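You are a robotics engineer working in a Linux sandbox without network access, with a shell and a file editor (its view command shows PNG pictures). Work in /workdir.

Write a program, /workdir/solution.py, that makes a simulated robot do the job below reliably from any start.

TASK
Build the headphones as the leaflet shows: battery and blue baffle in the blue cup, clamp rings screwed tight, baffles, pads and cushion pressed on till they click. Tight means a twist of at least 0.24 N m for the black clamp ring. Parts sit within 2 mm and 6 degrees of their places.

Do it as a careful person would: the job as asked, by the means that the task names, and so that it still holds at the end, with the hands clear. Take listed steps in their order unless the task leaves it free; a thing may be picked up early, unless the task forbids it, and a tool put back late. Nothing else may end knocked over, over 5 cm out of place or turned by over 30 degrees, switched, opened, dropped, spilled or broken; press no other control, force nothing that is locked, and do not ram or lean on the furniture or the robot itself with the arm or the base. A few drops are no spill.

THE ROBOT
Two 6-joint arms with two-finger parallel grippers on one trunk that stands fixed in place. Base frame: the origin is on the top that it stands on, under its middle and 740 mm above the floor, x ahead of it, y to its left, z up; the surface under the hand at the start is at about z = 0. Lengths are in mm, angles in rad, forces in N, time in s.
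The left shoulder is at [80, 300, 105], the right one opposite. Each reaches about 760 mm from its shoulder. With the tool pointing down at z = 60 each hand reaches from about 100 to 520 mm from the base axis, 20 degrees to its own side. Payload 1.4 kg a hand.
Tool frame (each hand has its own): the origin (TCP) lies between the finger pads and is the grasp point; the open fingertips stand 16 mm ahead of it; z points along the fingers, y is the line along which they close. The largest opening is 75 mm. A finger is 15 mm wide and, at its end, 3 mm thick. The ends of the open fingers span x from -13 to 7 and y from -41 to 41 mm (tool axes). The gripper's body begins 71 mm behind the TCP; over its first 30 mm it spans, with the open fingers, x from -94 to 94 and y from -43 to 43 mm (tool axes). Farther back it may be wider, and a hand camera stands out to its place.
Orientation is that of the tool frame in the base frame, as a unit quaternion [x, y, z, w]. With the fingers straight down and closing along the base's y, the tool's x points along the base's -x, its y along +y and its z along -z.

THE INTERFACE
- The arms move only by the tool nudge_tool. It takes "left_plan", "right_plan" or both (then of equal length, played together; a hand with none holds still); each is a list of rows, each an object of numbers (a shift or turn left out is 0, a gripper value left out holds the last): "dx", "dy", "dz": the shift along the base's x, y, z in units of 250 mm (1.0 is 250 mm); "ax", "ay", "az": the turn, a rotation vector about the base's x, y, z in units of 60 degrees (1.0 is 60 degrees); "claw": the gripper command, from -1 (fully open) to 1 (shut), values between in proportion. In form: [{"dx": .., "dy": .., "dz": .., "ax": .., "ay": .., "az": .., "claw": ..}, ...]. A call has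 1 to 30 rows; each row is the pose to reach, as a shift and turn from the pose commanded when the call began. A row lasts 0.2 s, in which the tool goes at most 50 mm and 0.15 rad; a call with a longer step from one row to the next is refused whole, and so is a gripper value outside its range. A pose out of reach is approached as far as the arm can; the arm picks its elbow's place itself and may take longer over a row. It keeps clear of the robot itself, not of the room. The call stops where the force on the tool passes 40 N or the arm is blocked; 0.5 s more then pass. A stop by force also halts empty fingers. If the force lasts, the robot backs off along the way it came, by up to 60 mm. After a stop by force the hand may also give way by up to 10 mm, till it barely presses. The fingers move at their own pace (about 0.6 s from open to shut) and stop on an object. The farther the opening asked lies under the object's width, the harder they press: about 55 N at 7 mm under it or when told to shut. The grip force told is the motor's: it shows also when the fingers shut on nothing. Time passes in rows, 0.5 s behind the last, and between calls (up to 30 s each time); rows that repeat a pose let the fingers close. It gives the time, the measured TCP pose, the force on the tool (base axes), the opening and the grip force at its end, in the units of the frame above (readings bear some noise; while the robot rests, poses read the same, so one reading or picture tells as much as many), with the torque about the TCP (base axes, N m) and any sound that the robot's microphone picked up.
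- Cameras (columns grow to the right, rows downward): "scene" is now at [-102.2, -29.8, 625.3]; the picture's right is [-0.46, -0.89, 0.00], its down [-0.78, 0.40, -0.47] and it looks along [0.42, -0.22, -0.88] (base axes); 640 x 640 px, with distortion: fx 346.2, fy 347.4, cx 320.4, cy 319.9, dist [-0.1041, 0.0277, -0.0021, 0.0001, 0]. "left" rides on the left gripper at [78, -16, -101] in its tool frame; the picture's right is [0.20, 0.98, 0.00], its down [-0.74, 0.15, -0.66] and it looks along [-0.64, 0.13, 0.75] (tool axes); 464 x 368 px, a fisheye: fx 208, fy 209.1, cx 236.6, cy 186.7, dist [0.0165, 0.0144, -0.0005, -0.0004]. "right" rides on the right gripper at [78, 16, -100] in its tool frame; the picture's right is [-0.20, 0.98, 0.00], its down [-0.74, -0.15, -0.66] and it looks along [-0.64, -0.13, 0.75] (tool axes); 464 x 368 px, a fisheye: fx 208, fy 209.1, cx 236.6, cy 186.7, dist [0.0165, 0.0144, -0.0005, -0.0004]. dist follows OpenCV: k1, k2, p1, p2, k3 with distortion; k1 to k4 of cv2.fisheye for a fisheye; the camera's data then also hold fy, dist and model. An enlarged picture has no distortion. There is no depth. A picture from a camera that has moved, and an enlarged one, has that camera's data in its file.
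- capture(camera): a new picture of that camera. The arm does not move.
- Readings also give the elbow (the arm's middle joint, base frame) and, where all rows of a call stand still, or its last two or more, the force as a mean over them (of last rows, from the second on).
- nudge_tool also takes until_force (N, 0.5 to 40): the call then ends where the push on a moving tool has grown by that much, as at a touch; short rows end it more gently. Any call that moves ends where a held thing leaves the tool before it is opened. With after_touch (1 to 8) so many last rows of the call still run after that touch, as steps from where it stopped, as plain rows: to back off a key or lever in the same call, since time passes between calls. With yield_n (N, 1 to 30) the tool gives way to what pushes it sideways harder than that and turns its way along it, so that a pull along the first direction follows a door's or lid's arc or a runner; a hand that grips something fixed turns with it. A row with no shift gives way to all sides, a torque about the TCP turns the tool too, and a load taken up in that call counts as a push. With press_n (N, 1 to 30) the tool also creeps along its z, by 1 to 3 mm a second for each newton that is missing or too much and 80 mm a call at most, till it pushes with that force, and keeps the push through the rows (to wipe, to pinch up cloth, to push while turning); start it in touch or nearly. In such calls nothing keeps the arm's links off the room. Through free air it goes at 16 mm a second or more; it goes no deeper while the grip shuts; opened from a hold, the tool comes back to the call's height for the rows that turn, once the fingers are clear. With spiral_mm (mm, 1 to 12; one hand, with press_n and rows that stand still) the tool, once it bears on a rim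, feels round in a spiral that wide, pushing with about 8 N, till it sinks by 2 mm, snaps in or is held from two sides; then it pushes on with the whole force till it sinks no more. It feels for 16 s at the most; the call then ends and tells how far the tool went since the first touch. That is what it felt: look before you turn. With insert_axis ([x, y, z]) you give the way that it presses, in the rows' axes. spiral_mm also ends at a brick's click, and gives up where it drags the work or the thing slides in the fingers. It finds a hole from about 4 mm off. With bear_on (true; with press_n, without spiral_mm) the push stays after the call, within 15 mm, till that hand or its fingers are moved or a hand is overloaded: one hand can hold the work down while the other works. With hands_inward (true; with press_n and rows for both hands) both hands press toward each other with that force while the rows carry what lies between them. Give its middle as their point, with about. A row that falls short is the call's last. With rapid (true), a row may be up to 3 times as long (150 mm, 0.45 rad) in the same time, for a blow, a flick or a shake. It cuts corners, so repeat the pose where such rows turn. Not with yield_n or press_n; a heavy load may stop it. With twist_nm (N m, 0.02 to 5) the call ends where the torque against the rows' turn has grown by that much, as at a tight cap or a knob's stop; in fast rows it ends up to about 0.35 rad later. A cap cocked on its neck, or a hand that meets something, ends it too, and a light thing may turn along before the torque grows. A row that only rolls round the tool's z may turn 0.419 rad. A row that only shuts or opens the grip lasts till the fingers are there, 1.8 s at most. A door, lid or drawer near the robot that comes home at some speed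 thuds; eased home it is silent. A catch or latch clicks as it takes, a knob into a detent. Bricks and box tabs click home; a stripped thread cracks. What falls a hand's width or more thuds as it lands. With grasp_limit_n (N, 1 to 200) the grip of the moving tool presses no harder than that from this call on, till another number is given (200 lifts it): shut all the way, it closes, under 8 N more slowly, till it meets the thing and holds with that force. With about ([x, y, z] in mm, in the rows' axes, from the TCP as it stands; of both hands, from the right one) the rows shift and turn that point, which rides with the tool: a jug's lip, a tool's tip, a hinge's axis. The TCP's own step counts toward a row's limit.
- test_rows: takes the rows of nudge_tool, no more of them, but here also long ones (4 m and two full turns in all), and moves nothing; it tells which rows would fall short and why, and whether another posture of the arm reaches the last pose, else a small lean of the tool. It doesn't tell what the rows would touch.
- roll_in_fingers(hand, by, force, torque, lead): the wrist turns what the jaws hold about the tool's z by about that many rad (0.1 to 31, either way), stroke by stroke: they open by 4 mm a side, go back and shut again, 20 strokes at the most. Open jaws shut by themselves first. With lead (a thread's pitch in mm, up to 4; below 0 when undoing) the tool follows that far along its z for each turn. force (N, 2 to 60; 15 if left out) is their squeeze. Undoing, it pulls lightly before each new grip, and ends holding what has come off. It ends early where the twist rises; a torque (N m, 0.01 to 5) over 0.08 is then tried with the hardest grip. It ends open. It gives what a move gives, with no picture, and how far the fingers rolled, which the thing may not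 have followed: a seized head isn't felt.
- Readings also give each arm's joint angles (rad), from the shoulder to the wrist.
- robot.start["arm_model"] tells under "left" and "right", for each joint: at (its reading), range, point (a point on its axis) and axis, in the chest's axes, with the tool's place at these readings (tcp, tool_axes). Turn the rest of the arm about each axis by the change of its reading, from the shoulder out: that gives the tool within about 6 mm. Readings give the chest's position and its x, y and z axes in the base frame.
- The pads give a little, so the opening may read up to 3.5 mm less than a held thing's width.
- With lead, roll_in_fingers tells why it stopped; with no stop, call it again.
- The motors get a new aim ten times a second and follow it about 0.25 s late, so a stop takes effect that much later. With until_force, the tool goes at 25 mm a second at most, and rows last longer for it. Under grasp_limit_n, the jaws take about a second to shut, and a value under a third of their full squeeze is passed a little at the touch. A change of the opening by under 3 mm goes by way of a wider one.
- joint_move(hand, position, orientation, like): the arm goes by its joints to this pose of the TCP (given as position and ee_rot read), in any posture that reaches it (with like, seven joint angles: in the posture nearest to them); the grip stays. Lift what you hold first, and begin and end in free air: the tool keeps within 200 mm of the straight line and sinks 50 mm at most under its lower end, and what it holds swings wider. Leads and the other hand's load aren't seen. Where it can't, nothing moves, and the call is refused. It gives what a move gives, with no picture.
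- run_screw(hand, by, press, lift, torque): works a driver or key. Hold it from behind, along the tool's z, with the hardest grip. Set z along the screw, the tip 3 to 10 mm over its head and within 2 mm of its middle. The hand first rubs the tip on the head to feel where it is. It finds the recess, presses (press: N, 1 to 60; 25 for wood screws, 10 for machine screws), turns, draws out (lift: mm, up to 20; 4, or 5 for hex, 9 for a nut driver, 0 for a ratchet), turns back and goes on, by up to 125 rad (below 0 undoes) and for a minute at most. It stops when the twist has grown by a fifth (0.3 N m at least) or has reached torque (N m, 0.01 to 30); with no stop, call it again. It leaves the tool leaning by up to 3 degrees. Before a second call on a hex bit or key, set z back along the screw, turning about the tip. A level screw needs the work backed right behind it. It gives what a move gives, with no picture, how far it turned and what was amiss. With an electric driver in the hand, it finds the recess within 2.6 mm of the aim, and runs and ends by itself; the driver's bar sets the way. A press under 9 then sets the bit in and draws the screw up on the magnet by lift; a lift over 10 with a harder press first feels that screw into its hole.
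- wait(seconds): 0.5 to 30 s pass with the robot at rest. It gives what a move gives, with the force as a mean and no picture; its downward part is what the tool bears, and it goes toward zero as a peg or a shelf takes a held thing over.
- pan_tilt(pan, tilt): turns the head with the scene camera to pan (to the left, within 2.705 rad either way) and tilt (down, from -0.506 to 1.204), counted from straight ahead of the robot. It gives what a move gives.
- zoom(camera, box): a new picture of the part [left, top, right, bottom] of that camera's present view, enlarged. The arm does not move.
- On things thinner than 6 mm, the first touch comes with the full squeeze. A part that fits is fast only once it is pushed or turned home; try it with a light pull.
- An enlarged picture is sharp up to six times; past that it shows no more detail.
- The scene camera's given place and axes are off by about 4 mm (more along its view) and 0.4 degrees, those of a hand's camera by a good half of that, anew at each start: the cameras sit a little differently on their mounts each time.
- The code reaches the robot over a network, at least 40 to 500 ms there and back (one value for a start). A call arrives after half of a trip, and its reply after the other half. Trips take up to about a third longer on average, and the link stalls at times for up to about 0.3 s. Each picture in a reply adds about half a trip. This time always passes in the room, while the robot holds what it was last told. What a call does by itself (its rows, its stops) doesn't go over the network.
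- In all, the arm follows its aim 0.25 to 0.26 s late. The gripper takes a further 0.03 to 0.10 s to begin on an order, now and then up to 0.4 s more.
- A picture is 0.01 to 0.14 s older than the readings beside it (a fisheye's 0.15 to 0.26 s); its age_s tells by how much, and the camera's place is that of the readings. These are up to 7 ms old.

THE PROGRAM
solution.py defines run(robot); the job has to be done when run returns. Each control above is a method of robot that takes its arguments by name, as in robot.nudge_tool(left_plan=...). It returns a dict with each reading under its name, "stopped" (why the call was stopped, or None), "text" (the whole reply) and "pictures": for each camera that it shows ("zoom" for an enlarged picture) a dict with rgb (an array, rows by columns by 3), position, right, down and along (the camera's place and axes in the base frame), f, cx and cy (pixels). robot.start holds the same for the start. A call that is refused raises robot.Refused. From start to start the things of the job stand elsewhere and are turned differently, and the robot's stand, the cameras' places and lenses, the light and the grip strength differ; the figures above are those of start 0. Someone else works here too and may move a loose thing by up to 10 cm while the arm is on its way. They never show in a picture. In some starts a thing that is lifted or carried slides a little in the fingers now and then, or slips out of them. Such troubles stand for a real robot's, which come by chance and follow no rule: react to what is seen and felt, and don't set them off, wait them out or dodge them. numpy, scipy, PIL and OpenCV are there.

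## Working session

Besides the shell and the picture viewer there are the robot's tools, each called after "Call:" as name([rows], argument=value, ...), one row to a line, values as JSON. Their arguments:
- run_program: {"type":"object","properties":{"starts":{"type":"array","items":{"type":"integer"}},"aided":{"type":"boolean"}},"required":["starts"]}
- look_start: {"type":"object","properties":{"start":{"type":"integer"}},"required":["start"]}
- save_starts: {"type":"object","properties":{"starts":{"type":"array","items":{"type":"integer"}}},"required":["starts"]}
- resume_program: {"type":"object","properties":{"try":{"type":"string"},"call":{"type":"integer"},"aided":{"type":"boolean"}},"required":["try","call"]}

Start 0 reads:
time_s: 0.0
left_position: [398.1, 295.4, 114.6]
left_ee_rot: [0.001, 1.0, -0.003, -0.005]
left_force: [-0.5, -0.4, -0.8]
left_torque: [0.02, -0.04, 0.04]
left_grip_width: 75.0
left_finger_force: 0.0
left_joint angles: [0.009, 0.442, 0.0, 1.326, 1.384, 1.566, 0.009]
left_elbow: [193.9, 298.2, 341.7]
right_position: [397.5, -296.1, 120.6]
right_ee_rot: [0.0, 1.0, 0.003, -0.014]
right_force: [-0.3, -0.6, -1.1]
right_torque: [0.02, -0.02, 0.0]
right_grip_width: 74.9
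right_finger_force: 0.0
right_joint angles: [0.009, 0.457, 0.0, 1.283, 1.428, 1.566, 0.009]
right_elbow: [196.8, -296.5, 341.3]
chest position: [0.2, -0.0, 105.1]
chest axes: [[1.0, 0.0, 0.0], [0.0, 1.0, 0.0], [0.0, 0.0, 1.0]]
head pan, tilt: [-0.476, 1.08]
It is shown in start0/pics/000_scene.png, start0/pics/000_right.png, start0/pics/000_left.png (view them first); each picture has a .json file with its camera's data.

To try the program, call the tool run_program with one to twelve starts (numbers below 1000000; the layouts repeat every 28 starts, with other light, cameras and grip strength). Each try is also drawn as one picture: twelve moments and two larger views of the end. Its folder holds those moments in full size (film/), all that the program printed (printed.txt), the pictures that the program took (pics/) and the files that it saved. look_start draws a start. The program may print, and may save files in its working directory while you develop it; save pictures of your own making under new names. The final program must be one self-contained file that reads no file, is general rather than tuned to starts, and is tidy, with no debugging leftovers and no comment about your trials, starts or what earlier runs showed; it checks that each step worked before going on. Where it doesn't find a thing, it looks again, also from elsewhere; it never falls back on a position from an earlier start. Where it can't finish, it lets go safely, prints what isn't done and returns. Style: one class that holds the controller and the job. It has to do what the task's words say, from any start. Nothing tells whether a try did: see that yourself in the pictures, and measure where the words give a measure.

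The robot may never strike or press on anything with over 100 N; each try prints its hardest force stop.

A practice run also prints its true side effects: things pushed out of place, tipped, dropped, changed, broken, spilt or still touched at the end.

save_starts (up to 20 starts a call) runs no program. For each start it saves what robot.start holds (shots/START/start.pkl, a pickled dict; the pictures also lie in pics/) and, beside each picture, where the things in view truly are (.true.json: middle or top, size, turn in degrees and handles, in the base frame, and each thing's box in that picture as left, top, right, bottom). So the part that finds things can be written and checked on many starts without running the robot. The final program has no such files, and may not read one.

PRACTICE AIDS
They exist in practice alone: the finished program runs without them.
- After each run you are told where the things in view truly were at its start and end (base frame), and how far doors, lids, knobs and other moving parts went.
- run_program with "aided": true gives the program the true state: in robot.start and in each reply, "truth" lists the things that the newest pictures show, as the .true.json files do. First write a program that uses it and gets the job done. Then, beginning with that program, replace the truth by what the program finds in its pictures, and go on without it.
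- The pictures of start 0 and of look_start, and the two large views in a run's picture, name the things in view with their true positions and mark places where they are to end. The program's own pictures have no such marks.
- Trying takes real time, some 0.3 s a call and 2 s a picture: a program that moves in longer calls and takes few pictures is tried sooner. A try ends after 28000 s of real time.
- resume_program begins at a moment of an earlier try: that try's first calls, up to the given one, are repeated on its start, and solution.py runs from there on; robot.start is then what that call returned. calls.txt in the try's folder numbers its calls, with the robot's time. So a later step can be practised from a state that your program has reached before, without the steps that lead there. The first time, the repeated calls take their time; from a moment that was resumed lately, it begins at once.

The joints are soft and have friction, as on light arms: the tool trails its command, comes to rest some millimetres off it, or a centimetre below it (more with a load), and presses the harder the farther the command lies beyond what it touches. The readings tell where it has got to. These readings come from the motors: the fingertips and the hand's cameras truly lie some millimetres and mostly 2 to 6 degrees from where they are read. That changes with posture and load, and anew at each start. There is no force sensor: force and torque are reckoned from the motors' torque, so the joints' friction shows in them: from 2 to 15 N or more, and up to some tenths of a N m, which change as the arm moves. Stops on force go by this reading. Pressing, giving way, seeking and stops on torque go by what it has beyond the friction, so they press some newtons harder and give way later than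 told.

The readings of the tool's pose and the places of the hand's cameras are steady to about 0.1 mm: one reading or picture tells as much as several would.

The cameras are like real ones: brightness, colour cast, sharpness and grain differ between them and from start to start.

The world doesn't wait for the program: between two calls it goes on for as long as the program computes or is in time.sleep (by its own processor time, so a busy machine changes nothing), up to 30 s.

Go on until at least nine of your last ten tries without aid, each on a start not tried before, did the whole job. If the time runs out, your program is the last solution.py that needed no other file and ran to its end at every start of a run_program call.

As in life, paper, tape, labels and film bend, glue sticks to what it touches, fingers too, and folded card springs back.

```bash
cd /workdir; ls -laR . | head -50; cat start0/pics/*.json; nproc; free -g; python3 -c "import sys,cv2,numpy,scipy;print(sys.version,cv2.__version__,numpy.__version__,scipy.__version__)"
```

```text
.:
total 16
drwxr-xr-x  4 agent agent 4096 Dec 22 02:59 .
drwxr-xr-x 22 root  root  4096 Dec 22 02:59 ..
drwxr-xr-x  2 agent agent 4096 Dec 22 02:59 pics
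drwxr-xr-x  3 agent agent 4096 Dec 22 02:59 start0

./pics:
total 8
drwxr-xr-x 2 agent agent 4096 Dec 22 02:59 .
drwxr-xr-x 4 agent agent 4096 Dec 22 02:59 ..

./start0:
total 12
drwxr-xr-x 3 agent agent 4096 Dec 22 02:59 .
drwxr-xr-x 4 agent agent 4096 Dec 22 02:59 ..
drwxr-xr-x 2 agent agent 4096 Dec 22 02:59 pics

./start0/pics:
total 1000
drwxr-xr-x 2 agent agent   4096 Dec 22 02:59 .
drwxr-xr-x 3 agent agent   4096 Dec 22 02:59 ..
-rw-r--r-- 1 agent agent    273 Jan  1  1970 000_left.json
-rw-r--r-- 1 agent agent 218616 Jan  1  1970 000_left.png
-rw-r--r-- 1 agent agent    271 Jan  1  1970 000_right.json
-rw-r--r-- 1 agent agent 241250 Jan  1  1970 000_right.png
-rw-r--r-- 1 agent agent    276 Jan  1  1970 000_scene.json
-rw-r--r-- 1 agent agent 538673 Jan  1  1970 000_scene.png
{"position": [321.1, 280.6, 216.2], "right": [-0.2019, 0.9794, -0.0024], "down": [0.7468, 0.1555, 0.6466], "along": [0.6336, 0.1286, -0.7628], "f": 208.0, "cx": 236.6, "cy": 186.7, "fy": 209.1, "dist": [0.0165, 0.0144, -0.0005, -0.0004], "model": "fisheye", "age_s": 0.191}{"position": [322.4, -280.1, 223.1], "right": [0.2032, 0.9791, 0.0], "down": [0.7573, -0.1571, 0.6338], "along": [0.6206, -0.1288, -0.7734], "f": 208.0, "cx": 236.6, "cy": 186.7, "fy": 209.1, "dist": [0.0165, 0.0144, -0.0005, -0.0004], "model": "fisheye", "age_s": 0.199}{"position": [-102.2, -29.8, 625.3], "right": [-0.4585, -0.8887, 0.0], "down": [-0.7841, 0.4045, -0.4708], "along": [0.4184, -0.2158, -0.8823], "f": 346.2, "cx": 320.4, "cy": 319.9, "fy": 347.4, "dist": [-0.1041, 0.0277, -0.0021, 0.0001, 0], "model": "radial", "age_s": 0.043}2
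               total        used        free      shared  buff/cache   available
Mem:               3           0           3           0           0           3
Swap:              0           0           0
3.13.15 (main, Aug  5 2026, 12:25:43) [GCC 15.3.0] 4.12.0 2.3.5 1.16.1
```

View /workdir/start0/pics/000_scene.png

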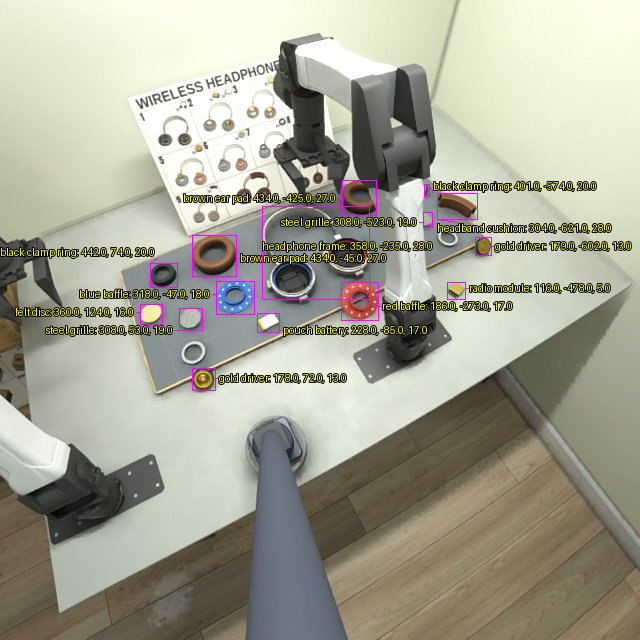

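View /workdir/start0/pics/000_right.png

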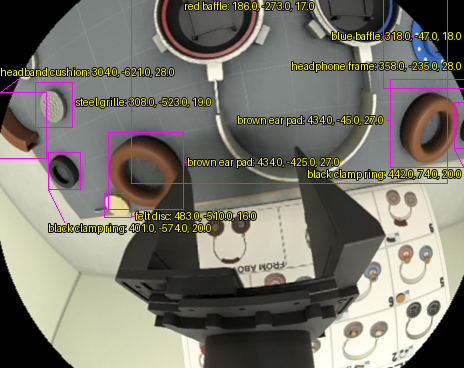

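View /workdir/start0/pics/000_left.png

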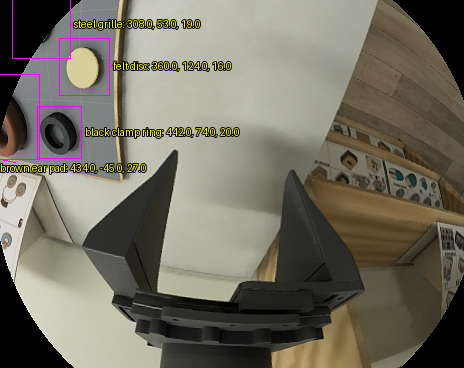

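Call:
save_starts(starts=[0,1,2,3,4,5,6,7,8,9,10,11,12,13,14,15,16,17,18,19])

```text
shots/0: start.pkl, pics/000_scene.true.json, pics/000_right.true.json, pics/000_left.true.json
shots/1: start.pkl, pics/000_scene.true.json, pics/000_right.true.json, pics/000_left.true.json
shots/2: start.pkl, pics/000_scene.true.json, pics/000_right.true.json, pics/000_left.true.json
shots/3: start.pkl, pics/000_scene.true.json, pics/000_right.true.json, pics/000_left.true.json
shots/4: start.pkl, pics/000_scene.true.json, pics/000_right.true.json, pics/000_left.true.json
shots/5: start.pkl, pics/000_scene.true.json, pics/000_right.true.json, pics/000_left.true.json
shots/6: start.pkl, pics/000_scene.true.json, pics/000_right.true.json, pics/000_left.true.json
shots/7: start.pkl, pics/000_scene.true.json, pics/000_right.true.json, pics/000_left.true.json
shots/8: start.pkl, pics/000_scene.true.json, pics/000_right.true.json, pics/000_left.true.json
shots/9: start.pkl, pics/000_scene.true.json, pics/000_right.true.json, pics/000_left.true.json
shots/10: start.pkl, pics/000_scene.true.json, pics/000_right.true.json, pics/000_left.true.json
shots/11: start.pkl, pics/000_scene.true.json, pics/000_right.true.json, pics/000_left.true.json
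shots/12: start.pkl, pics/000_scene.true.json, pics/000_right.true.json, pics/000_left.true.json
shots/13: start.pkl, pics/000_scene.true.json, pics/000_right.true.json, pics/000_left.true.json
shots/14: start.pkl, pics/000_scene.true.json, pics/000_right.true.json, pics/000_left.true.json
shots/15: start.pkl, pics/000_scene.true.json, pics/000_right.true.json, pics/000_left.true.json
shots/16: start.pkl, pics/000_scene.true.json, pics/000_right.true.json, pics/000_left.true.json
shots/17: start.pkl, pics/000_scene.true.json, pics/000_right.true.json, pics/000_left.true.json
shots/18: start.pkl, pics/000_scene.true.json, pics/000_right.true.json, pics/000_left.true.json
shots/19: start.pkl, pics/000_scene.true.json, pics/000_right.true.json, pics/000_left.true.json
```

Call:
save_starts(starts=[20,21,22,23,24,25,26,27])

```text
shots/20: start.pkl, pics/000_scene.true.json, pics/000_right.true.json, pics/000_left.true.json
shots/21: start.pkl, pics/000_scene.true.json, pics/000_right.true.json, pics/000_left.true.json
shots/22: start.pkl, pics/000_scene.true.json, pics/000_right.true.json, pics/000_left.true.json
shots/23: start.pkl, pics/000_scene.true.json, pics/000_right.true.json, pics/000_left.true.json
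shots/24: start.pkl, pics/000_scene.true.json, pics/000_right.true.json, pics/000_left.true.json
shots/25: start.pkl, pics/000_scene.true.json, pics/000_right.true.json, pics/000_left.true.json
shots/26: start.pkl, pics/000_scene.true.json, pics/000_right.true.json, pics/000_left.true.json
shots/27: start.pkl, pics/000_scene.true.json, pics/000_right.true.json, pics/000_left.true.json
```

```bash
cd /workdir; ls -R shots/0; cat shots/0/pics/000_scene.true.json; echo; python3 -c "
import pickle
d=pickle.load(open('shots/0/start.pkl','rb'))
for k,v in d.items():
    if k=='pictures':
        for c,p in v.items(): print(c,{a:(b if a!='rgb' else b.shape) for a,b in p.items()})
    else: print(k,':',v)
"
```

```text
shots/0:
pics
start.pkl

shots/0/pics:
000_left.json
000_left.png
000_left.true.json
000_right.json
000_right.png
000_right.true.json
000_scene.json
000_scene.png
000_scene.true.json
{"time_s": 0.0, "things": [{"name": "pouch battery", "centre": [228.0, -85.0, 17.0], "size": [36.0, 26.0, 9.0], "yaw": -86.0, "tilt": 0, "foot_top_z": [12.0, 21.0], "box": [257, 313, 279, 332]}, {"name": "radio module", "centre": [116.0, -478.0, 5.0], "size": [36.0, 26.0, 9.0], "yaw": -71.0, "tilt": 0, "foot_top_z": [0.0, 9.0], "box": [447, 282, 465, 299]}, {"name": "felt disc", "centre": [360.0, 124.0, 16.0], "size": [44.0, 43.0, 8.0], "yaw": 75.0, "tilt": 0, "foot_top_z": [12.0, 20.0], "box": [140, 304, 162, 324]}, {"name": "gold driver", "centre": [178.0, 72.0, 13.0], "size": [40.0, 40.0, 16.0], "yaw": -75.0, "tilt": 40, "foot_top_z": [-10.0, 35.0], "box": [192, 368, 215, 390]}, {"name": "steel grille", "centre": [308.0, 53.0, 19.0], "size": [45.0, 45.0, 6.0], "yaw": -90.0, "tilt": 0, "foot_top_z": [16.0, 22.0], "box": [179, 308, 202, 330]}, {"name": "felt disc", "centre": [483.0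, -510.0, 16.0], "size": [44.0, 43.0, 8.0], "yaw": 173.0, "tilt": 0, "foot_top_z": [12.0, 20.0]}, {"name": "gold driver", "centre": [179.0, -602.0, 13.0], "size": [40.0, 40.0, 16.0], "yaw": 138.0, "tilt": 43, "foot_top_z": [-11.0, 38.0], "box": [475, 237, 491, 255]}, {"name": "steel grille", "centre": [308.0, -523.0, 19.0], "size": [45.0, 45.0, 6.0], "yaw": -90.0, "tilt": 0, "foot_top_z": [16.0, 22.0], "box": [423, 212, 432, 227]}, {"name": "blue baffle", "centre": [318.0, -47.0, 18.0], "size": [80.0, 80.0, 11.0], "yaw": -90.0, "tilt": 0, "foot_top_z": [12.0, 23.0], "box": [216, 281, 254, 314]}, {"name": "black clamp ring", "centre": [442.0, 74.0, 20.0], "size": [54.0, 53.0, 15.0], "yaw": -153.0, "tilt": 0, "foot_top_z": [12.0, 27.0], "box": [150, 263, 177, 287]}, {"name": "brown ear pad", "centre": [434.0, -45.0, 27.0], "size": [95.0, 93.0, 29.0], "yaw": -90.0, "tilt": 0, "foot_top_z": [12.0, 41.0], "box": [192, 235, 236, 276]}, {"name": "red baffle", "centre": [186.0, -273.0, 17.0], "size": [80.0, 80.0, 11.0], "yaw": 89.0, "tilt": 17, "foot_top_z": [0.0, 34.0], "box": [341, 282, 378, 320]}, {"name": "black clamp ring", "centre": [401.0, -574.0, 20.0], "size": [54.0, 53.0, 15.0], "yaw": 81.0, "tilt": 0, "foot_top_z": [12.0, 27.0], "box": [424, 184, 429, 196]}, {"name": "brown ear pad", "centre": [434.0, -425.0, 27.0], "size": [95.0, 93.0, 29.0], "yaw": -90.0, "tilt": 0, "foot_top_z": [12.0, 41.0], "box": [342, 180, 376, 215]}, {"name": "headband cushion", "centre": [304.0, -621.0, 28.0], "size": [96.0, 31.0, 31.0], "yaw": -147.0, "tilt": 0, "foot_top_z": [12.0, 43.0], "box": [437, 193, 477, 219]}, {"name": "headphone frame", "centre": [358.0, -235.0, 28.0], "size": [224.0, 232.0, 31.0], "yaw": -90.0, "tilt": 0, "foot_top_z": [12.0, 43.0], "box": [262, 206, 369, 299]}]}
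stopped : None
text : time_s: 0.0
left_position: [398.1, 295.4, 114.6]
left_ee_rot: [0.001, 1.0, -0.003, -0.005]
left_force: [-0.5, -0.4, -0.8]
left_torque: [0.02, -0.04, 0.04]
left_grip_width: 75.0
left_finger_force: 0.0
left_joint angles: [0.009, 0.442, 0.0, 1.326, 1.384, 1.566, 0.009]
left_elbow: [193.9, 298.2, 341.7]
right_position: [397.5, -296.1, 120.6]
right_ee_rot: [0.0, 1.0, 0.003, -0.014]
right_force: [-0.3, -0.6, -1.1]
right_torque: [0.02, -0.02, 0.0]
right_grip_width: 74.9
right_finger_force: 0.0
right_joint angles: [0.009, 0.457, 0.0, 1.283, 1.428, 1.566, 0.009]
right_elbow: [196.8, -296.5, 341.3]
chest position: [0.2, -0.0, 105.1]
chest axes: [[1.0, 0.0, 0.0], [0.0, 1.0, 0.0], [0.0, 0.0, 1.0]]
head pan, tilt: [-0.476, 1.08]
time_s : 0.0
left_position : [398.1, 295.4, 114.6]
left_ee_rot : [0.001, 1.0, -0.003, -0.005]
left_force : [-0.5, -0.4, -0.8]
left_torque : [0.02, -0.04, 0.04]
left_grip_width : 75.0
left_finger_force : 0.0
left_joint angles : [0.009, 0.442, 0.0, 1.326, 1.384, 1.566, 0.009]
left_elbow : [193.9, 298.2, 341.7]
right_position : [397.5, -296.1, 120.6]
right_ee_rot : [0.0, 1.0, 0.003, -0.014]
right_force : [-0.3, -0.6, -1.1]
right_torque : [0.02, -0.02, 0.0]
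right_grip_width : 74.9
right_finger_force : 0.0
right_joint angles : [0.009, 0.457, 0.0, 1.283, 1.428, 1.566, 0.009]
right_elbow : [196.8, -296.5, 341.3]
chest position : [0.2, -0.0, 105.1]
chest axes : [[1.0, 0.0, 0.0], [0.0, 1.0, 0.0], [0.0, 0.0, 1.0]]
head pan, tilt : [-0.476, 1.08]
scene {'position': array([-102.2,  -29.8,  625.3]), 'right': array([-0.4585, -0.8887,  0.    ]), 'down': array([-0.7841,  0.4045, -0.4708]), 'along': array([ 0.4184, -0.2158, -0.8823]), 'f': 346.2, 'cx': 320.4, 'cy': 319.9, 'fy': 347.4, 'dist': array([-1.041e-01,  2.770e-02, -2.100e-03,  1.000e-04,  0.000e+00]), 'model': 'radial', 'age_s': 0.043, 'rgb': (640, 640, 3)}
right {'position': array([ 322.4, -280.1,  223.1]), 'right': array([0.2032, 0.9791, 0.    ]), 'down': array([ 0.7573, -0.1571,  0.6338]), 'along': array([ 0.6206, -0.1288, -0.7734]), 'f': 208.0, 'cx': 236.6, 'cy': 186.7, 'fy': 209.1, 'dist': array([ 0.0165,  0.0144, -0.0005, -0.0004]), 'model': 'fisheye', 'age_s': 0.199, 'rgb': (368, 464, 3)}
left {'position': array([321.1, 280.6, 216.2]), 'right': array([-0.2019,  0.9794, -0.0024]), 'down': array([0.7468, 0.1555, 0.6466]), 'along': array([ 0.6336,  0.1286, -0.7628]), 'f': 208.0, 'cx': 236.6, 'cy': 186.7, 'fy': 209.1, 'dist': array([ 0.0165,  0.0144, -0.0005, -0.0004]), 'model': 'fisheye', 'age_s': 0.191, 'rgb': (368, 464, 3)}
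arm_model : {'left': {'at': [0.00925, 0.44122, 0.0, 1.32697, 1.3844, 1.56521, 0.00803], 'range': [[-2.58309, 3.01942], [-1.53589, 2.05949], [0.0, 0.0], [0.03491, 3.05433], [-1.53589, 1.53589], [0.03491, 3.10669], [-2.05949, 2.05949]], 'point': [[60.0, 300.0, -40.9], [80.0, 299.8, 0.0], [80.0, 299.8, 0.0], [192.7, 298.8, 238.7], [444.7, 296.4, 249.5], [483.4, 296.1, 175.1], [443.6, 296.3, 140.3]], 'axis': [[0.0, 0.0, -1.0], [0.0092, 1.0, 0.0], [0.0, 0.0, 0.0], [0.0092, 1.0, 0.0], [0.0092, 1.0, 0.0], [0.9999, -0.0092, -0.0109], [0.0109, 0.0056, 0.9999]], 'slides': [False, False, False, False, False, False, False], 'tcp': [398.1, 295.6, 9.7], 'tool_axes': [[-0.9999, 0.0012, 0.0109], [0.0012, 1.0, -0.0056], [-0.0109, -0.0056, -0.9999]]}, 'right': {'at': [0.00785, 0.45763, 0.0, 1.28299, 1.42838, 1.56521, 0.00803], 'range': [[-2.58309, 3.01942], [-1.53589, 2.05949], [0.0, 0.0], [0.03491, 3.05433], [-1.53589, 1.53589], [0.03491, 3.10669], [-2.05949, 2.05949]], 'point': [[60.0, -300.0, -40.9], [80.0, -299.8, 0.0], [80.0, -299.8, 0.0], [196.7, -298.9, 236.9], [448.3, -296.9, 254.6], [485.7, -296.7, 179.5], [445.3, -296.8, 145.3]], 'axis': [[0.0, 0.0, 1.0], [-0.0079, 1.0, 0.0], [0.0, 0.0, 0.0], [-0.0079, 1.0, 0.0], [-0.0079, 1.0, 0.0], [-0.9996, -0.0079, 0.0276], [-0.0276, 0.0054, -0.9996]], 'slides': [False, False, False, False, False, False, False], 'tcp': [397.6, -296.1, 15.6], 'tool_axes': [[-0.9996, 0.0002, 0.0276], [0.0004, 1.0, 0.0054], [-0.0276, 0.0054, -0.9996]]}}
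```

```bash
cd /workdir; python3 -c "
import cv2,numpy as np
ims=[cv2.imread(f'shots/{i}/pics/000_scene.png') for i in range(28)]
for k in range(0,28,6):
    s=ims[k:k+6]
    while len(s)<6: s.append(np.zeros_like(ims[0]))
    cv2.imwrite(f'pics/m{k}.png',np.vstack([np.hstack(s[:3]),np.hstack(s[3:])]))
"
```

```text
(no output)
```

View /workdir/pics/m0.png

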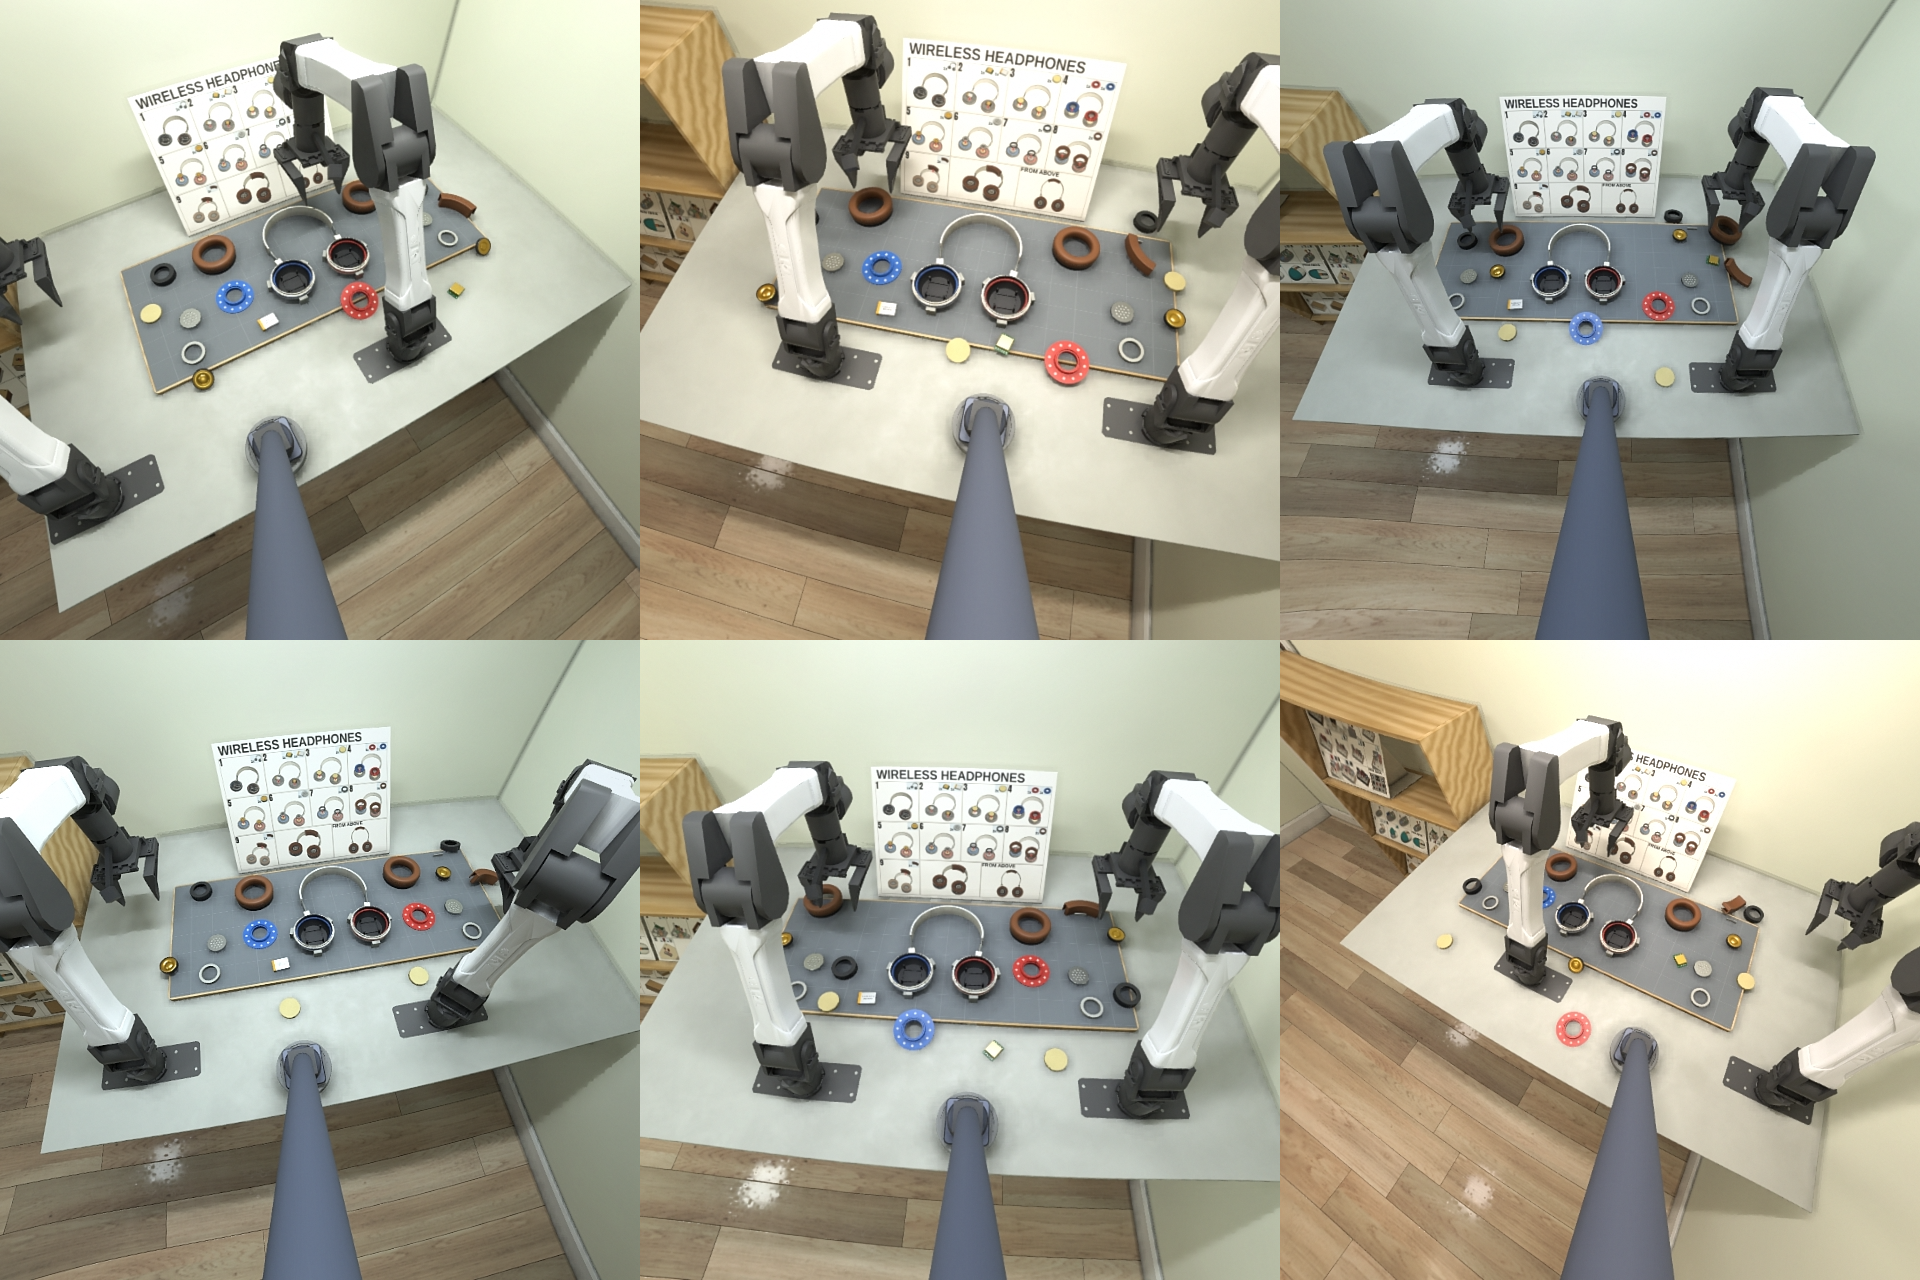

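View /workdir/pics/m6.png

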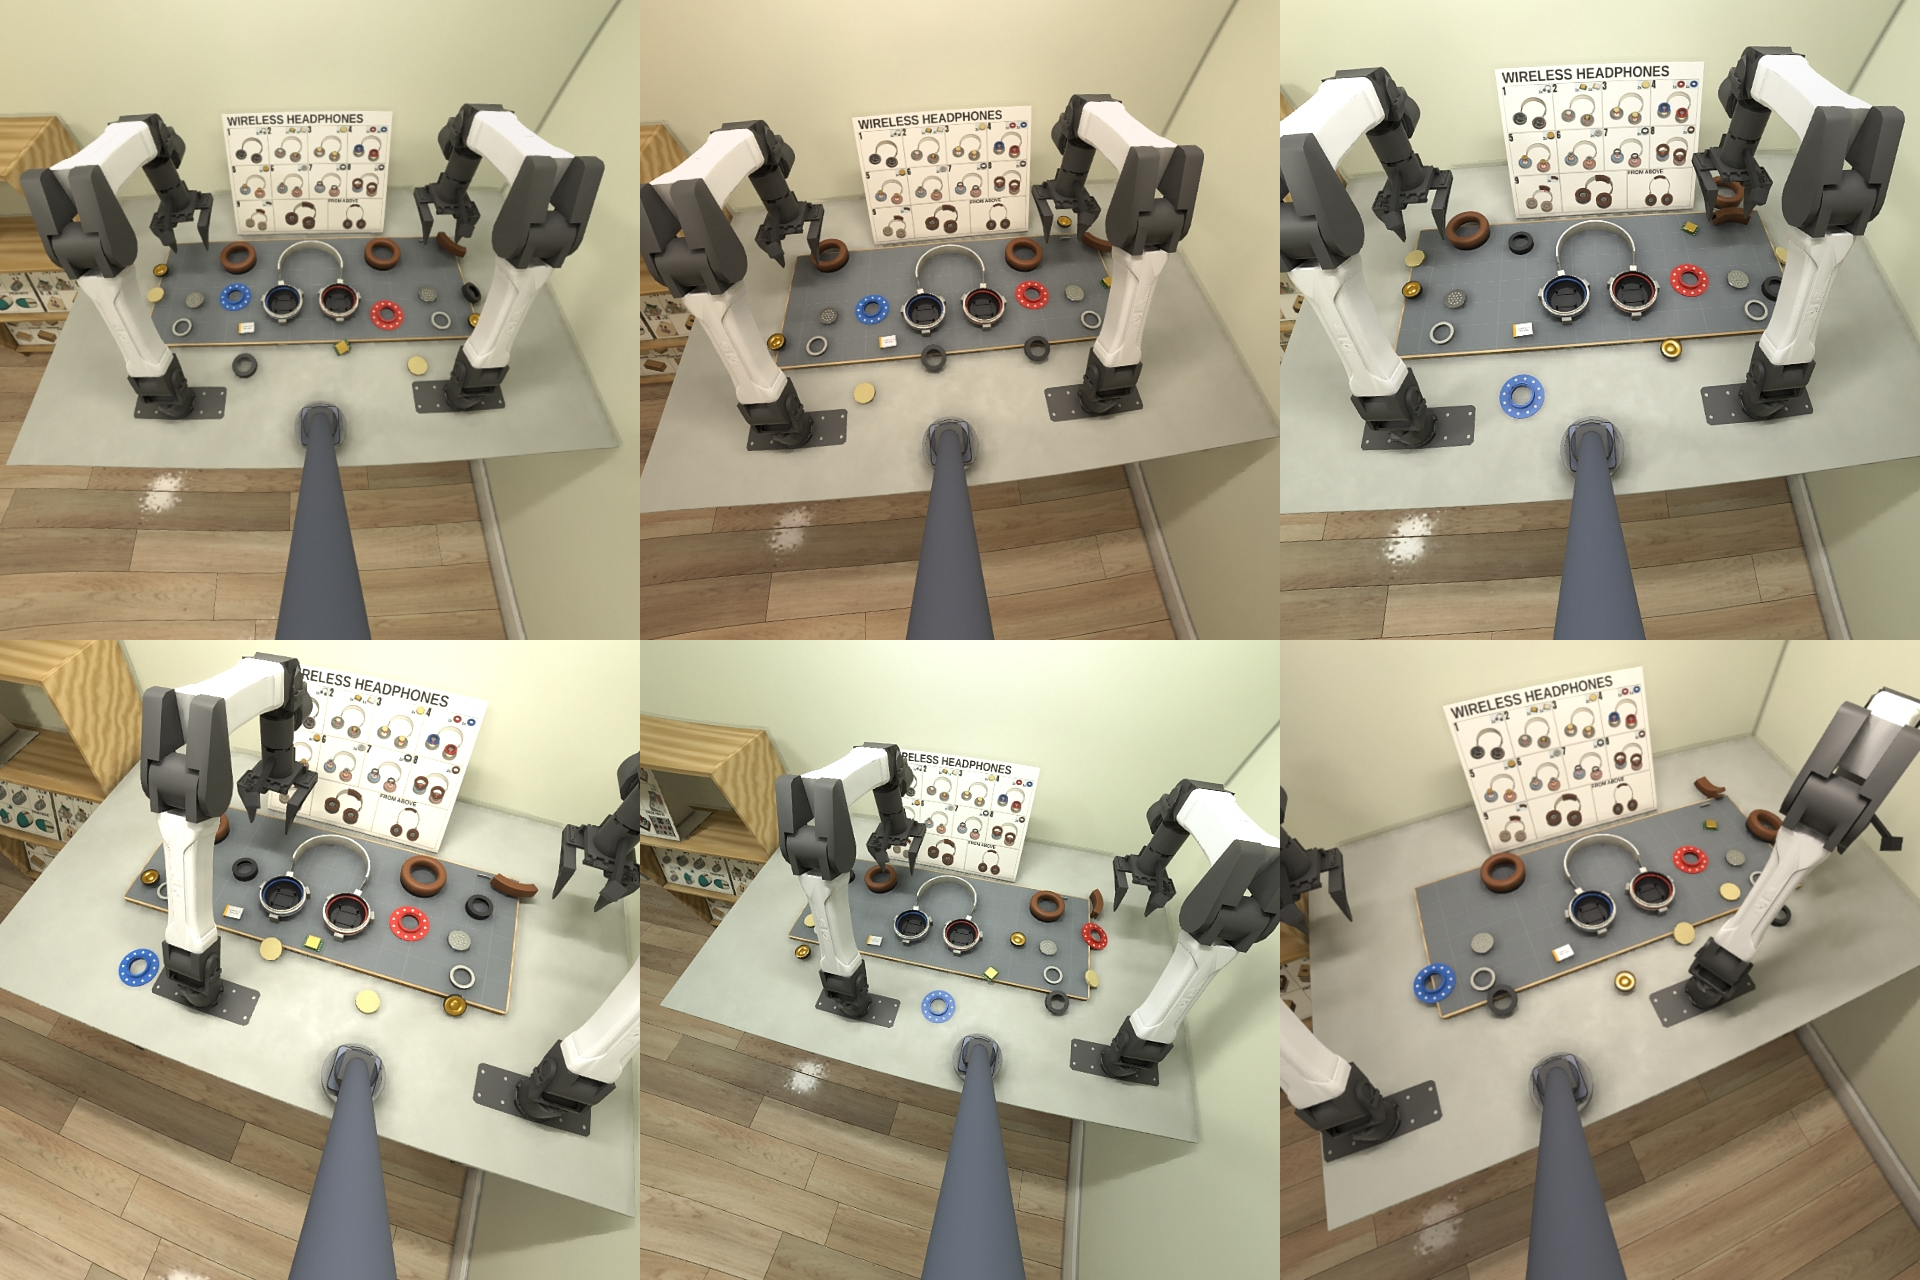

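```bash
cd /workdir; cat > solution.py <<'E'
def run(robot):
    r=robot.zoom(camera="scene", box=[235,30,475,230]); print(r["text"]); print({k:v for k,v in r["pictures"]["zoom"].items() if k!="rgb"}, r["pictures"]["zoom"]["rgb"].shape)
    for b in ([255,55,375,135],[365,60,485,140],[255,100,375,180],[360,105,480,185],[250,145,370,225],[345,150,465,230],
              [255,200,415,335],[260,250,340,330],[330,255,410,335],[170,180,290,300],[220,270,300,350],[300,320,400,390],[400,210,530,340],[440,280,560,390],[480,190,560,300]):
        robot.zoom(camera="scene", box=b)
    print([m for m in dir(robot) if not m.startswith('_')])
E
python3 - <<'E'
import json
for i in range(28):
    t=json.load(open(f'/workdir/shots/{i}/pics/000_scene.true.json'))['things']
    print(i,len(t),'; '.join(f"{x['name'].split()[-1][:5]}({x['centre'][0]:.0f},{x['centre'][1]:.0f},{x['centre'][2]:.0f}){'T%d'%x['tilt'] if x['tilt'] else ''}" for x in t))
E
```

```text
0 16 batte(228,-85,17); modul(116,-478,5); disc(360,124,16); drive(178,72,13)T40; grill(308,53,19); disc(483,-510,16); drive(179,-602,13)T43; grill(308,-523,19); baffl(318,-47,18); ring(442,74,20); pad(434,-45,27); baffl(186,-273,17)T17; ring(401,-574,20); pad(434,-425,27); cushi(304,-621,28); frame(358,-235,28)
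1 16 batte(178,215,17); modul(154,-13,17); disc(126,67,11)T21; drive(162,457,20); grill(258,353,19); disc(352,-332,16); drive(261,-323,20); grill(258,-223,19); baffl(268,253,18); ring(357,455,20); pad(409,319,27); baffl(141,-127,18); ring(506,-283,8); pad(384,-125,27); cushi(392,-253,28); board(300,65,16)
2 16 batte(228,215,17); modul(376,-297,17); disc(159,228,4); drive(321,276,20); grill(308,353,19); disc(59,-142,4); drive(454,-211,20); grill(308,-223,19); baffl(171,39,14)T12; ring(429,387,20); pad(424,269,27); baffl(234,-137,18); ring(537,-204,14)T13; pad(481,-348,23)T10; cushi(332,-354,20)T91; frame(358,65,28)
3 16 batte(228,15,17); modul(134,-433,5); disc(130,10,4); drive(267,260,20); grill(308,153,19); disc(151,-280,4); drive(415,-437,20); grill(308,-423,19); baffl(318,53,18); ring(471,190,20); pad(434,55,27); baffl(299,-329,18); ring(517,-503,17)T23; pad(434,-325,27); cushi(382,-540,27)T16; frame(358,-135,28)
4 16 batte(228,215,17); modul(140,-44,5); disc(215,294,16); drive(361,441,20); grill(308,353,19); disc(127,-162,4); drive(422,-326,20); grill(308,-223,19); baffl(169,112,13)T12; ring(297,280,20); pad(487,382,27); baffl(318,-123,18); ring(265,-320,20); pad(434,-125,27); cushi(495,-256,28); frame(358,65,28)
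5 16 modul(257,-15,17); disc(29,566,4); drive(129,210,13)T41; grill(258,503,19); disc(276,-182,16); drive(369,-124,20); grill(258,-73,19); baffl(268,403,18); ring(208,608,20); pad(384,405,27); baffl(-11,142,6); ring(498,-159,8); pad(384,25,27); cushi(492,-94,17)T90; board(300,215,16); frame(308,215,28)
6 16 batte(228,165,17); modul(176,-54,11)T22; disc(330,411,16); drive(402,412,20); grill(308,303,19); disc(129,-219,4); drive(226,-375,20); grill(308,-273,19); baffl(318,203,18); ring(140,164,8); pad(434,205,27); baffl(255,-165,18); ring(309,-388,19)T27; pad(434,-175,27); cushi(459,-368,28); frame(358,15,28)
7 16 batte(228,115,17); modul(334,-421,17); disc(123,166,4); drive(249,362,20); grill(308,253,19); disc(188,-417,15)T35; drive(554,-371,8); grill(308,-323,19); baffl(318,153,18); ring(182,19,17)T22; pad(486,266,27); baffl(318,-223,18); ring(179,-202,16)T20; pad(434,-225,27); cushi(450,-430,28); frame(358,-35,28)
8 16 batte(228,115,17); modul(456,-254,17); disc(421,356,16); drive(334,344,20); grill(308,253,19); disc(369,-449,11)T21; drive(170,-159,8); grill(308,-323,19); baffl(105,118,6); ring(440,124,20); pad(482,242,27); baffl(318,-223,18); ring(280,-397,20); pad(568,-365,15); cushi(474,-353,28); frame(358,-35,28)
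9 16 batte(228,315,17); modul(214,142,17); disc(178,214,12)T22; drive(249,522,20); grill(308,453,19); disc(138,12,4); drive(179,-138,13)T41; grill(308,-123,19); baffl(63,447,6); ring(335,338,20); pad(419,468,27); baffl(318,-23,18); ring(400,-151,20); pad(434,-25,27); cushi(468,-212,28); frame(358,165,28)
10 16 batte(228,315,17); modul(205,7,17); disc(252,513,16); drive(156,493,8); grill(308,453,19); disc(248,-240,14)T30; drive(312,-44,20); grill(308,-123,19); baffl(101,111,6); ring(424,489,20); pad(431,374,27); baffl(381,-249,14)T13; ring(168,-157,14)T15; pad(438,-109,27); cushi(489,-251,16); frame(358,165,28)
11 16 batte(228,-85,17); modul(422,-529,17); disc(181,-322,12)T25; drive(132,-171,8); grill(308,53,19); disc(232,-461,16); drive(228,-607,20); grill(308,-523,19); baffl(264,160,18); ring(182,48,17)T22; pad(457,-31,27); baffl(345,-429,18); ring(149,-532,8); pad(365,-648,24)T12; cushi(540,-599,17)T89; frame(358,-235,28)
12 16 batte(228,215,17); modul(406,-126,17); disc(191,68,16); drive(173,179,10)T10; grill(308,353,19); disc(235,-341,13)T28; drive(484,-194,20); grill(308,-223,19); baffl(273,470,16)T16; ring(439,402,20); pad(434,255,27); baffl(388,-328,18); ring(318,-103,20); pad(135,-133,15); cushi(553,-212,16); frame(358,65,28)
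13 16 batte(228,215,17); modul(140,129,5); disc(419,453,16); grill(308,353,19); disc(276,-128,16); drive(168,32,8); grill(308,-223,19); baffl(318,253,18); ring(158,208,8); pad(434,255,27); baffl(596,-258,6); ring(174,-131,15)T17; pad(434,-125,27); cushi(441,-294,28); frame(358,65,28); board(350,65,16)
14 16 batte(228,215,17); modul(188,-102,16)T36; drive(412,457,20); grill(308,353,19); disc(210,-337,15)T35; drive(152,56,8); grill(308,-223,19); baffl(95,161,6); ring(450,369,20); pad(407,263,27); baffl(318,-123,18); ring(320,-287,20); pad(571,-273,15); cushi(375,-352,21)T90; frame(358,65,28); board(350,65,16)
15 16 batte(228,115,17); modul(344,-382,17); disc(217,223,16); drive(459,256,20); grill(308,253,19); disc(157,-69,4); drive(260,-448,12)T30; grill(308,-323,19); baffl(223,359,18); ring(170,60,15)T15; pad(419,352,27); baffl(318,-223,18); ring(145,-195,8); pad(555,-325,21)T8; cushi(495,-430,28); frame(358,-35,28)
16 16 batte(228,315,17); modul(292,-232,17); disc(251,560,16); grill(308,453,19); disc(215,-207,16); drive(243,-32,20); grill(308,-123,19); baffl(147,172,6); ring(498,456,20); pad(368,344,27); baffl(138,-74,6); ring(357,-253,15)T16; pad(434,-25,27); cushi(539,-225,15)T90; frame(358,165,28); board(350,165,16)
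17 16 batte(178,-135,17); disc(420,15,16); drive(369,84,20); grill(258,3,19); disc(146,-662,16); drive(108,-459,8); grill(258,-573,19); baffl(271,-83,18); ring(239,102,20); pad(387,-78,27); baffl(48,-566,6); ring(356,-449,20); pad(282,-698,24)T12; cushi(480,-553,20)T85; board(300,-285,16); frame(308,-285,28)
18 16 batte(228,-85,17); modul(116,-111,5); disc(178,-229,12)T22; drive(276,149,20); grill(308,53,19); disc(436,-515,16); drive(134,-491,8); grill(308,-523,19); baffl(138,-9,6); ring(360,147,20); pad(434,-45,27); baffl(238,-634,18); ring(437,-607,20); pad(427,-412,27); cushi(499,-598,28); frame(358,-235,28)
19 16 batte(228,-85,17); modul(142,-162,5); disc(136,97,4); drive(199,-1,20); grill(308,53,19); disc(204,-506,16); drive(131,-526,8); grill(308,-523,19); baffl(318,-47,18); ring(368,146,20); pad(443,-33,27); baffl(431,-426,18); ring(134,-423,8); pad(311,-634,27); cushi(460,-545,28); frame(358,-235,28)
20 16 batte(228,115,17); modul(111,-11,5); disc(232,191,16); drive(144,96,8); grill(308,253,19); disc(360,-450,11)T20; grill(308,-323,19); baffl(318,153,18); ring(248,342,20); pad(434,155,27); baffl(318,-223,18); ring(388,-367,20); pad(425,-239,27); cushi(472,-372,28); frame(358,-35,28); board(350,-35,16)
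21 16 batte(228,15,17); modul(136,-364,5); disc(200,-49,16); drive(174,66,10)T10; grill(308,153,19); disc(243,-485,16); drive(173,-518,10)T10; grill(308,-423,19); baffl(90,-165,6); ring(199,240,20); pad(408,210,27); baffl(318,-323,18); ring(560,-454,8); pad(438,-385,27); cushi(329,-554,20)T92; frame(358,-135,28)
22 16 batte(228,215,17); modul(177,201,11)T26; disc(389,431,16); drive(176,382,11)T19; grill(308,353,19); disc(94,-51,4); drive(327,-141,20); grill(308,-223,19); baffl(156,73,12)T9; ring(292,275,20); pad(414,261,27); baffl(255,-323,18); ring(486,-315,20); pad(451,-124,27); cushi(368,-326,28); frame(358,65,28)
23 16 batte(228,115,17); modul(175,-174,11)T20; disc(383,324,16); drive(162,146,8); grill(308,253,19); disc(193,-380,16); drive(202,-58,20); grill(308,-323,19); baffl(255,345,18); ring(162,232,8); pad(434,155,27); baffl(318,-223,18); ring(345,-407,20); pad(434,-225,27); cushi(482,-420,28); frame(358,-35,28)
24 16 batte(228,215,17); modul(308,-106,17); drive(278,419,20); grill(308,353,19); disc(6,-148,4); drive(540,-197,8); grill(308,-223,19); baffl(130,177,6); ring(454,398,20); pad(434,255,27); baffl(176,52,14)T13; ring(140,-121,8); pad(367,-346,25)T13; cushi(226,-322,28); frame(358,65,28); board(350,65,16)
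25 16 batte(228,315,17); modul(143,38,5); disc(100,153,4); drive(204,518,20); grill(308,453,19); disc(378,-253,10)T18; drive(461,-151,20); grill(308,-123,19); baffl(318,353,18); ring(427,452,20); pad(434,355,27); baffl(87,-126,6); ring(249,-214,20); pad(431,-9,27); cushi(569,-123,16); frame(358,165,28)
26 16 batte(228,315,17); modul(234,-56,17); disc(284,538,16); drive(136,442,8); grill(308,453,19); disc(61,-116,4); drive(354,-228,20); grill(308,-123,19); baffl(308,333,18); ring(180,542,16)T20; pad(435,461,27); baffl(242,-227,18); ring(165,-49,14)T14; pad(137,47,15); cushi(514,-245,17)T97; frame(358,165,28)
27 16 batte(228,315,17); modul(284,-49,17); disc(299,562,16); drive(199,213,20); grill(308,453,19); disc(425,-111,16); drive(164,-187,8); grill(308,-123,19); baffl(318,353,18); ring(419,490,20); pad(434,355,27); baffl(97,162,6); ring(159,-60,8); pad(434,-25,27); cushi(513,-244,18)T9; frame(358,165,28)
```

Call:
run_program(starts=[1])

```text
start 1: the program ran to its end; ended at 1 s after 16 calls; force stops 0; side effects: none; picture: runs/003_start1/film.png
truly, at the start (base frame, mm): pouch battery middle [178.0, 215.0, 17.0], turned -86.0 degrees; radio module middle [154.0, -13.0, 17.0], turned 163.0 degrees; felt disc middle [126.0, 67.0, 11.0], turned 17.0 degrees; gold driver middle [162.0, 457.0, 20.0], turned 62.0 degrees; steel grille middle [258.0, 353.0, 19.0], turned -90.0 degrees; felt disc middle [352.0, -332.0, 16.0], turned -66.0 degrees; gold driver middle [261.0, -323.0, 20.0], turned 28.0 degrees; steel grille middle [258.0, -223.0, 19.0], turned -90.0 degrees; blue baffle middle [268.0, 253.0, 18.0], turned -90.0 degrees; black clamp ring middle [357.0, 455.0, 20.0], turned 118.0 degrees; brown ear pad middle [409.0, 319.0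, 27.0], turned 91.0 degrees; red baffle middle [141.0, -127.0, 18.0], turned 145.0 degrees; black clamp ring middle [506.0, -283.0, 8.0], turned 28.0 degrees; brown ear pad middle [384.0, -125.0, 27.0], turned -90.0 degrees; headband cushion middle [392.0, -253.0, 28.0], turned 30.0 degrees; grey work board middle [300.0, 65.0, 16.0], turned -90.0 degrees
truly, at the end (base frame, mm): pouch battery middle [178.0, 215.0, 17.0], turned -86.0 degrees; radio module middle [154.0, -13.0, 17.0], turned 163.0 degrees; felt disc middle [126.0, 67.0, 11.0], turned 17.0 degrees; gold driver middle [162.0, 457.0, 20.0], turned 62.0 degrees; steel grille middle [258.0, 353.0, 19.0], turned -90.0 degrees; felt disc middle [352.0, -332.0, 16.0], turned -66.0 degrees; gold driver middle [261.0, -323.0, 20.0], turned 28.0 degrees; steel grille middle [258.0, -223.0, 19.0], turned -90.0 degrees; blue baffle middle [268.0, 253.0, 18.0], turned -90.0 degrees; black clamp ring middle [357.0, 455.0, 20.0], turned 118.0 degrees; brown ear pad middle [409.0, 319.0, 27.0], turned 91.0 degrees; red baffle middle [141.0, -127.0, 18.0], turned 145.0 degrees; black clamp ring middle [506.0, -283.0, 8.0], turned 28.0 degrees; brown ear pad middle [384.0, -125.0, 27.0], turned -90.0 degrees; headband cushion middle [392.0, -253.0, 28.0], turned 30.0 degrees; grey work board middle [300.0, 65.0, 16.0], turned -90.0 degrees
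2.49 times; it has an f, cx and cy of its own
{'position': array([-99.3,  12.5, 622.6]), 'right': array([ 0.2007, -0.9797,  0.    ]), 'down': array([-0.8831, -0.1809, -0.4329]), 'along': array([ 0.4241,  0.0869, -0.9014]), 'f': 914.4, 'cx': 226.3, 'cy': 817.8, 'age_s': 0.036} (640, 640, 3)
['Refused', 'start']
```

```bash
cd /workdir; ls -R runs/003_start1; cat runs/003_start1/calls.txt; cd runs/003_start1/pics; python3 -c "
import cv2,glob,numpy as np
f=sorted(glob.glob('*zoom.png')); print(f)
ims=[cv2.resize(cv2.imread(x),(640,640)) for x in f]
print([cv2.imread(x).shape for x in f])
cv2.imwrite('/workdir/pics/leaf.png',np.vstack([np.hstack(ims[1:3]),np.hstack(ims[3:5])]))
cv2.imwrite('/workdir/pics/leaf2.png',np.hstack(ims[5:7]))
cv2.imwrite('/workdir/pics/parts.png',np.vstack([np.hstack(ims[7:10]),np.hstack(ims[10:13]),np.hstack(ims[13:16])]))
"
```

```text
runs/003_start1:
calls.txt
film
film.png
pics
printed.txt
solution.py

runs/003_start1/film:
00_0s.png
01_0s.png
02_0s.png
03_0s.png
04_0s.png
05_0s.png
06_1s.png
07_1s.png
08_1s.png
09_1s.png
10_1s.png
11_1s.png

runs/003_start1/pics:
000_left.json
000_left.png
000_right.json
000_right.png
000_scene.json
000_scene.png
001_zoom.json
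001_zoom.png
002_zoom.json
002_zoom.png
003_zoom.json
003_zoom.png
004_zoom.json
004_zoom.png
005_zoom.json
005_zoom.png
006_zoom.json
006_zoom.png
007_zoom.json
007_zoom.png
008_zoom.json
008_zoom.png
009_zoom.json
009_zoom.png
010_zoom.json
010_zoom.png
011_zoom.json
011_zoom.png
012_zoom.json
012_zoom.png
013_zoom.json
013_zoom.png
014_zoom.json
014_zoom.png
015_zoom.json
015_zoom.png
016_zoom.json
016_zoom.png
1 0.1 s zoom
2 0.1 s zoom
3 0.2 s zoom
4 0.3 s zoom
5 0.4 s zoom
6 0.5 s zoom
7 0.6 s zoom
8 0.6 s zoom
9 0.7 s zoom
10 0.8 s zoom
11 0.9 s zoom
12 1.0 s zoom
13 1.0 s zoom
14 1.1 s zoom
15 1.2 s zoom
16 1.3 s zoom
['001_zoom.png', '002_zoom.png', '003_zoom.png', '004_zoom.png', '005_zoom.png', '006_zoom.png', '007_zoom.png', '008_zoom.png', '009_zoom.png', '010_zoom.png', '011_zoom.png', '012_zoom.png', '013_zoom.png', '014_zoom.png', '015_zoom.png', '016_zoom.png']
[(640, 640, 3), (640, 640, 3), (640, 640, 3), (640, 640, 3), (640, 640, 3), (640, 640, 3), (640, 640, 3), (640, 640, 3), (640, 640, 3), (640, 640, 3), (640, 640, 3), (640, 640, 3), (640, 640, 3), (640, 640, 3), (640, 640, 3), (640, 640, 3)]
```

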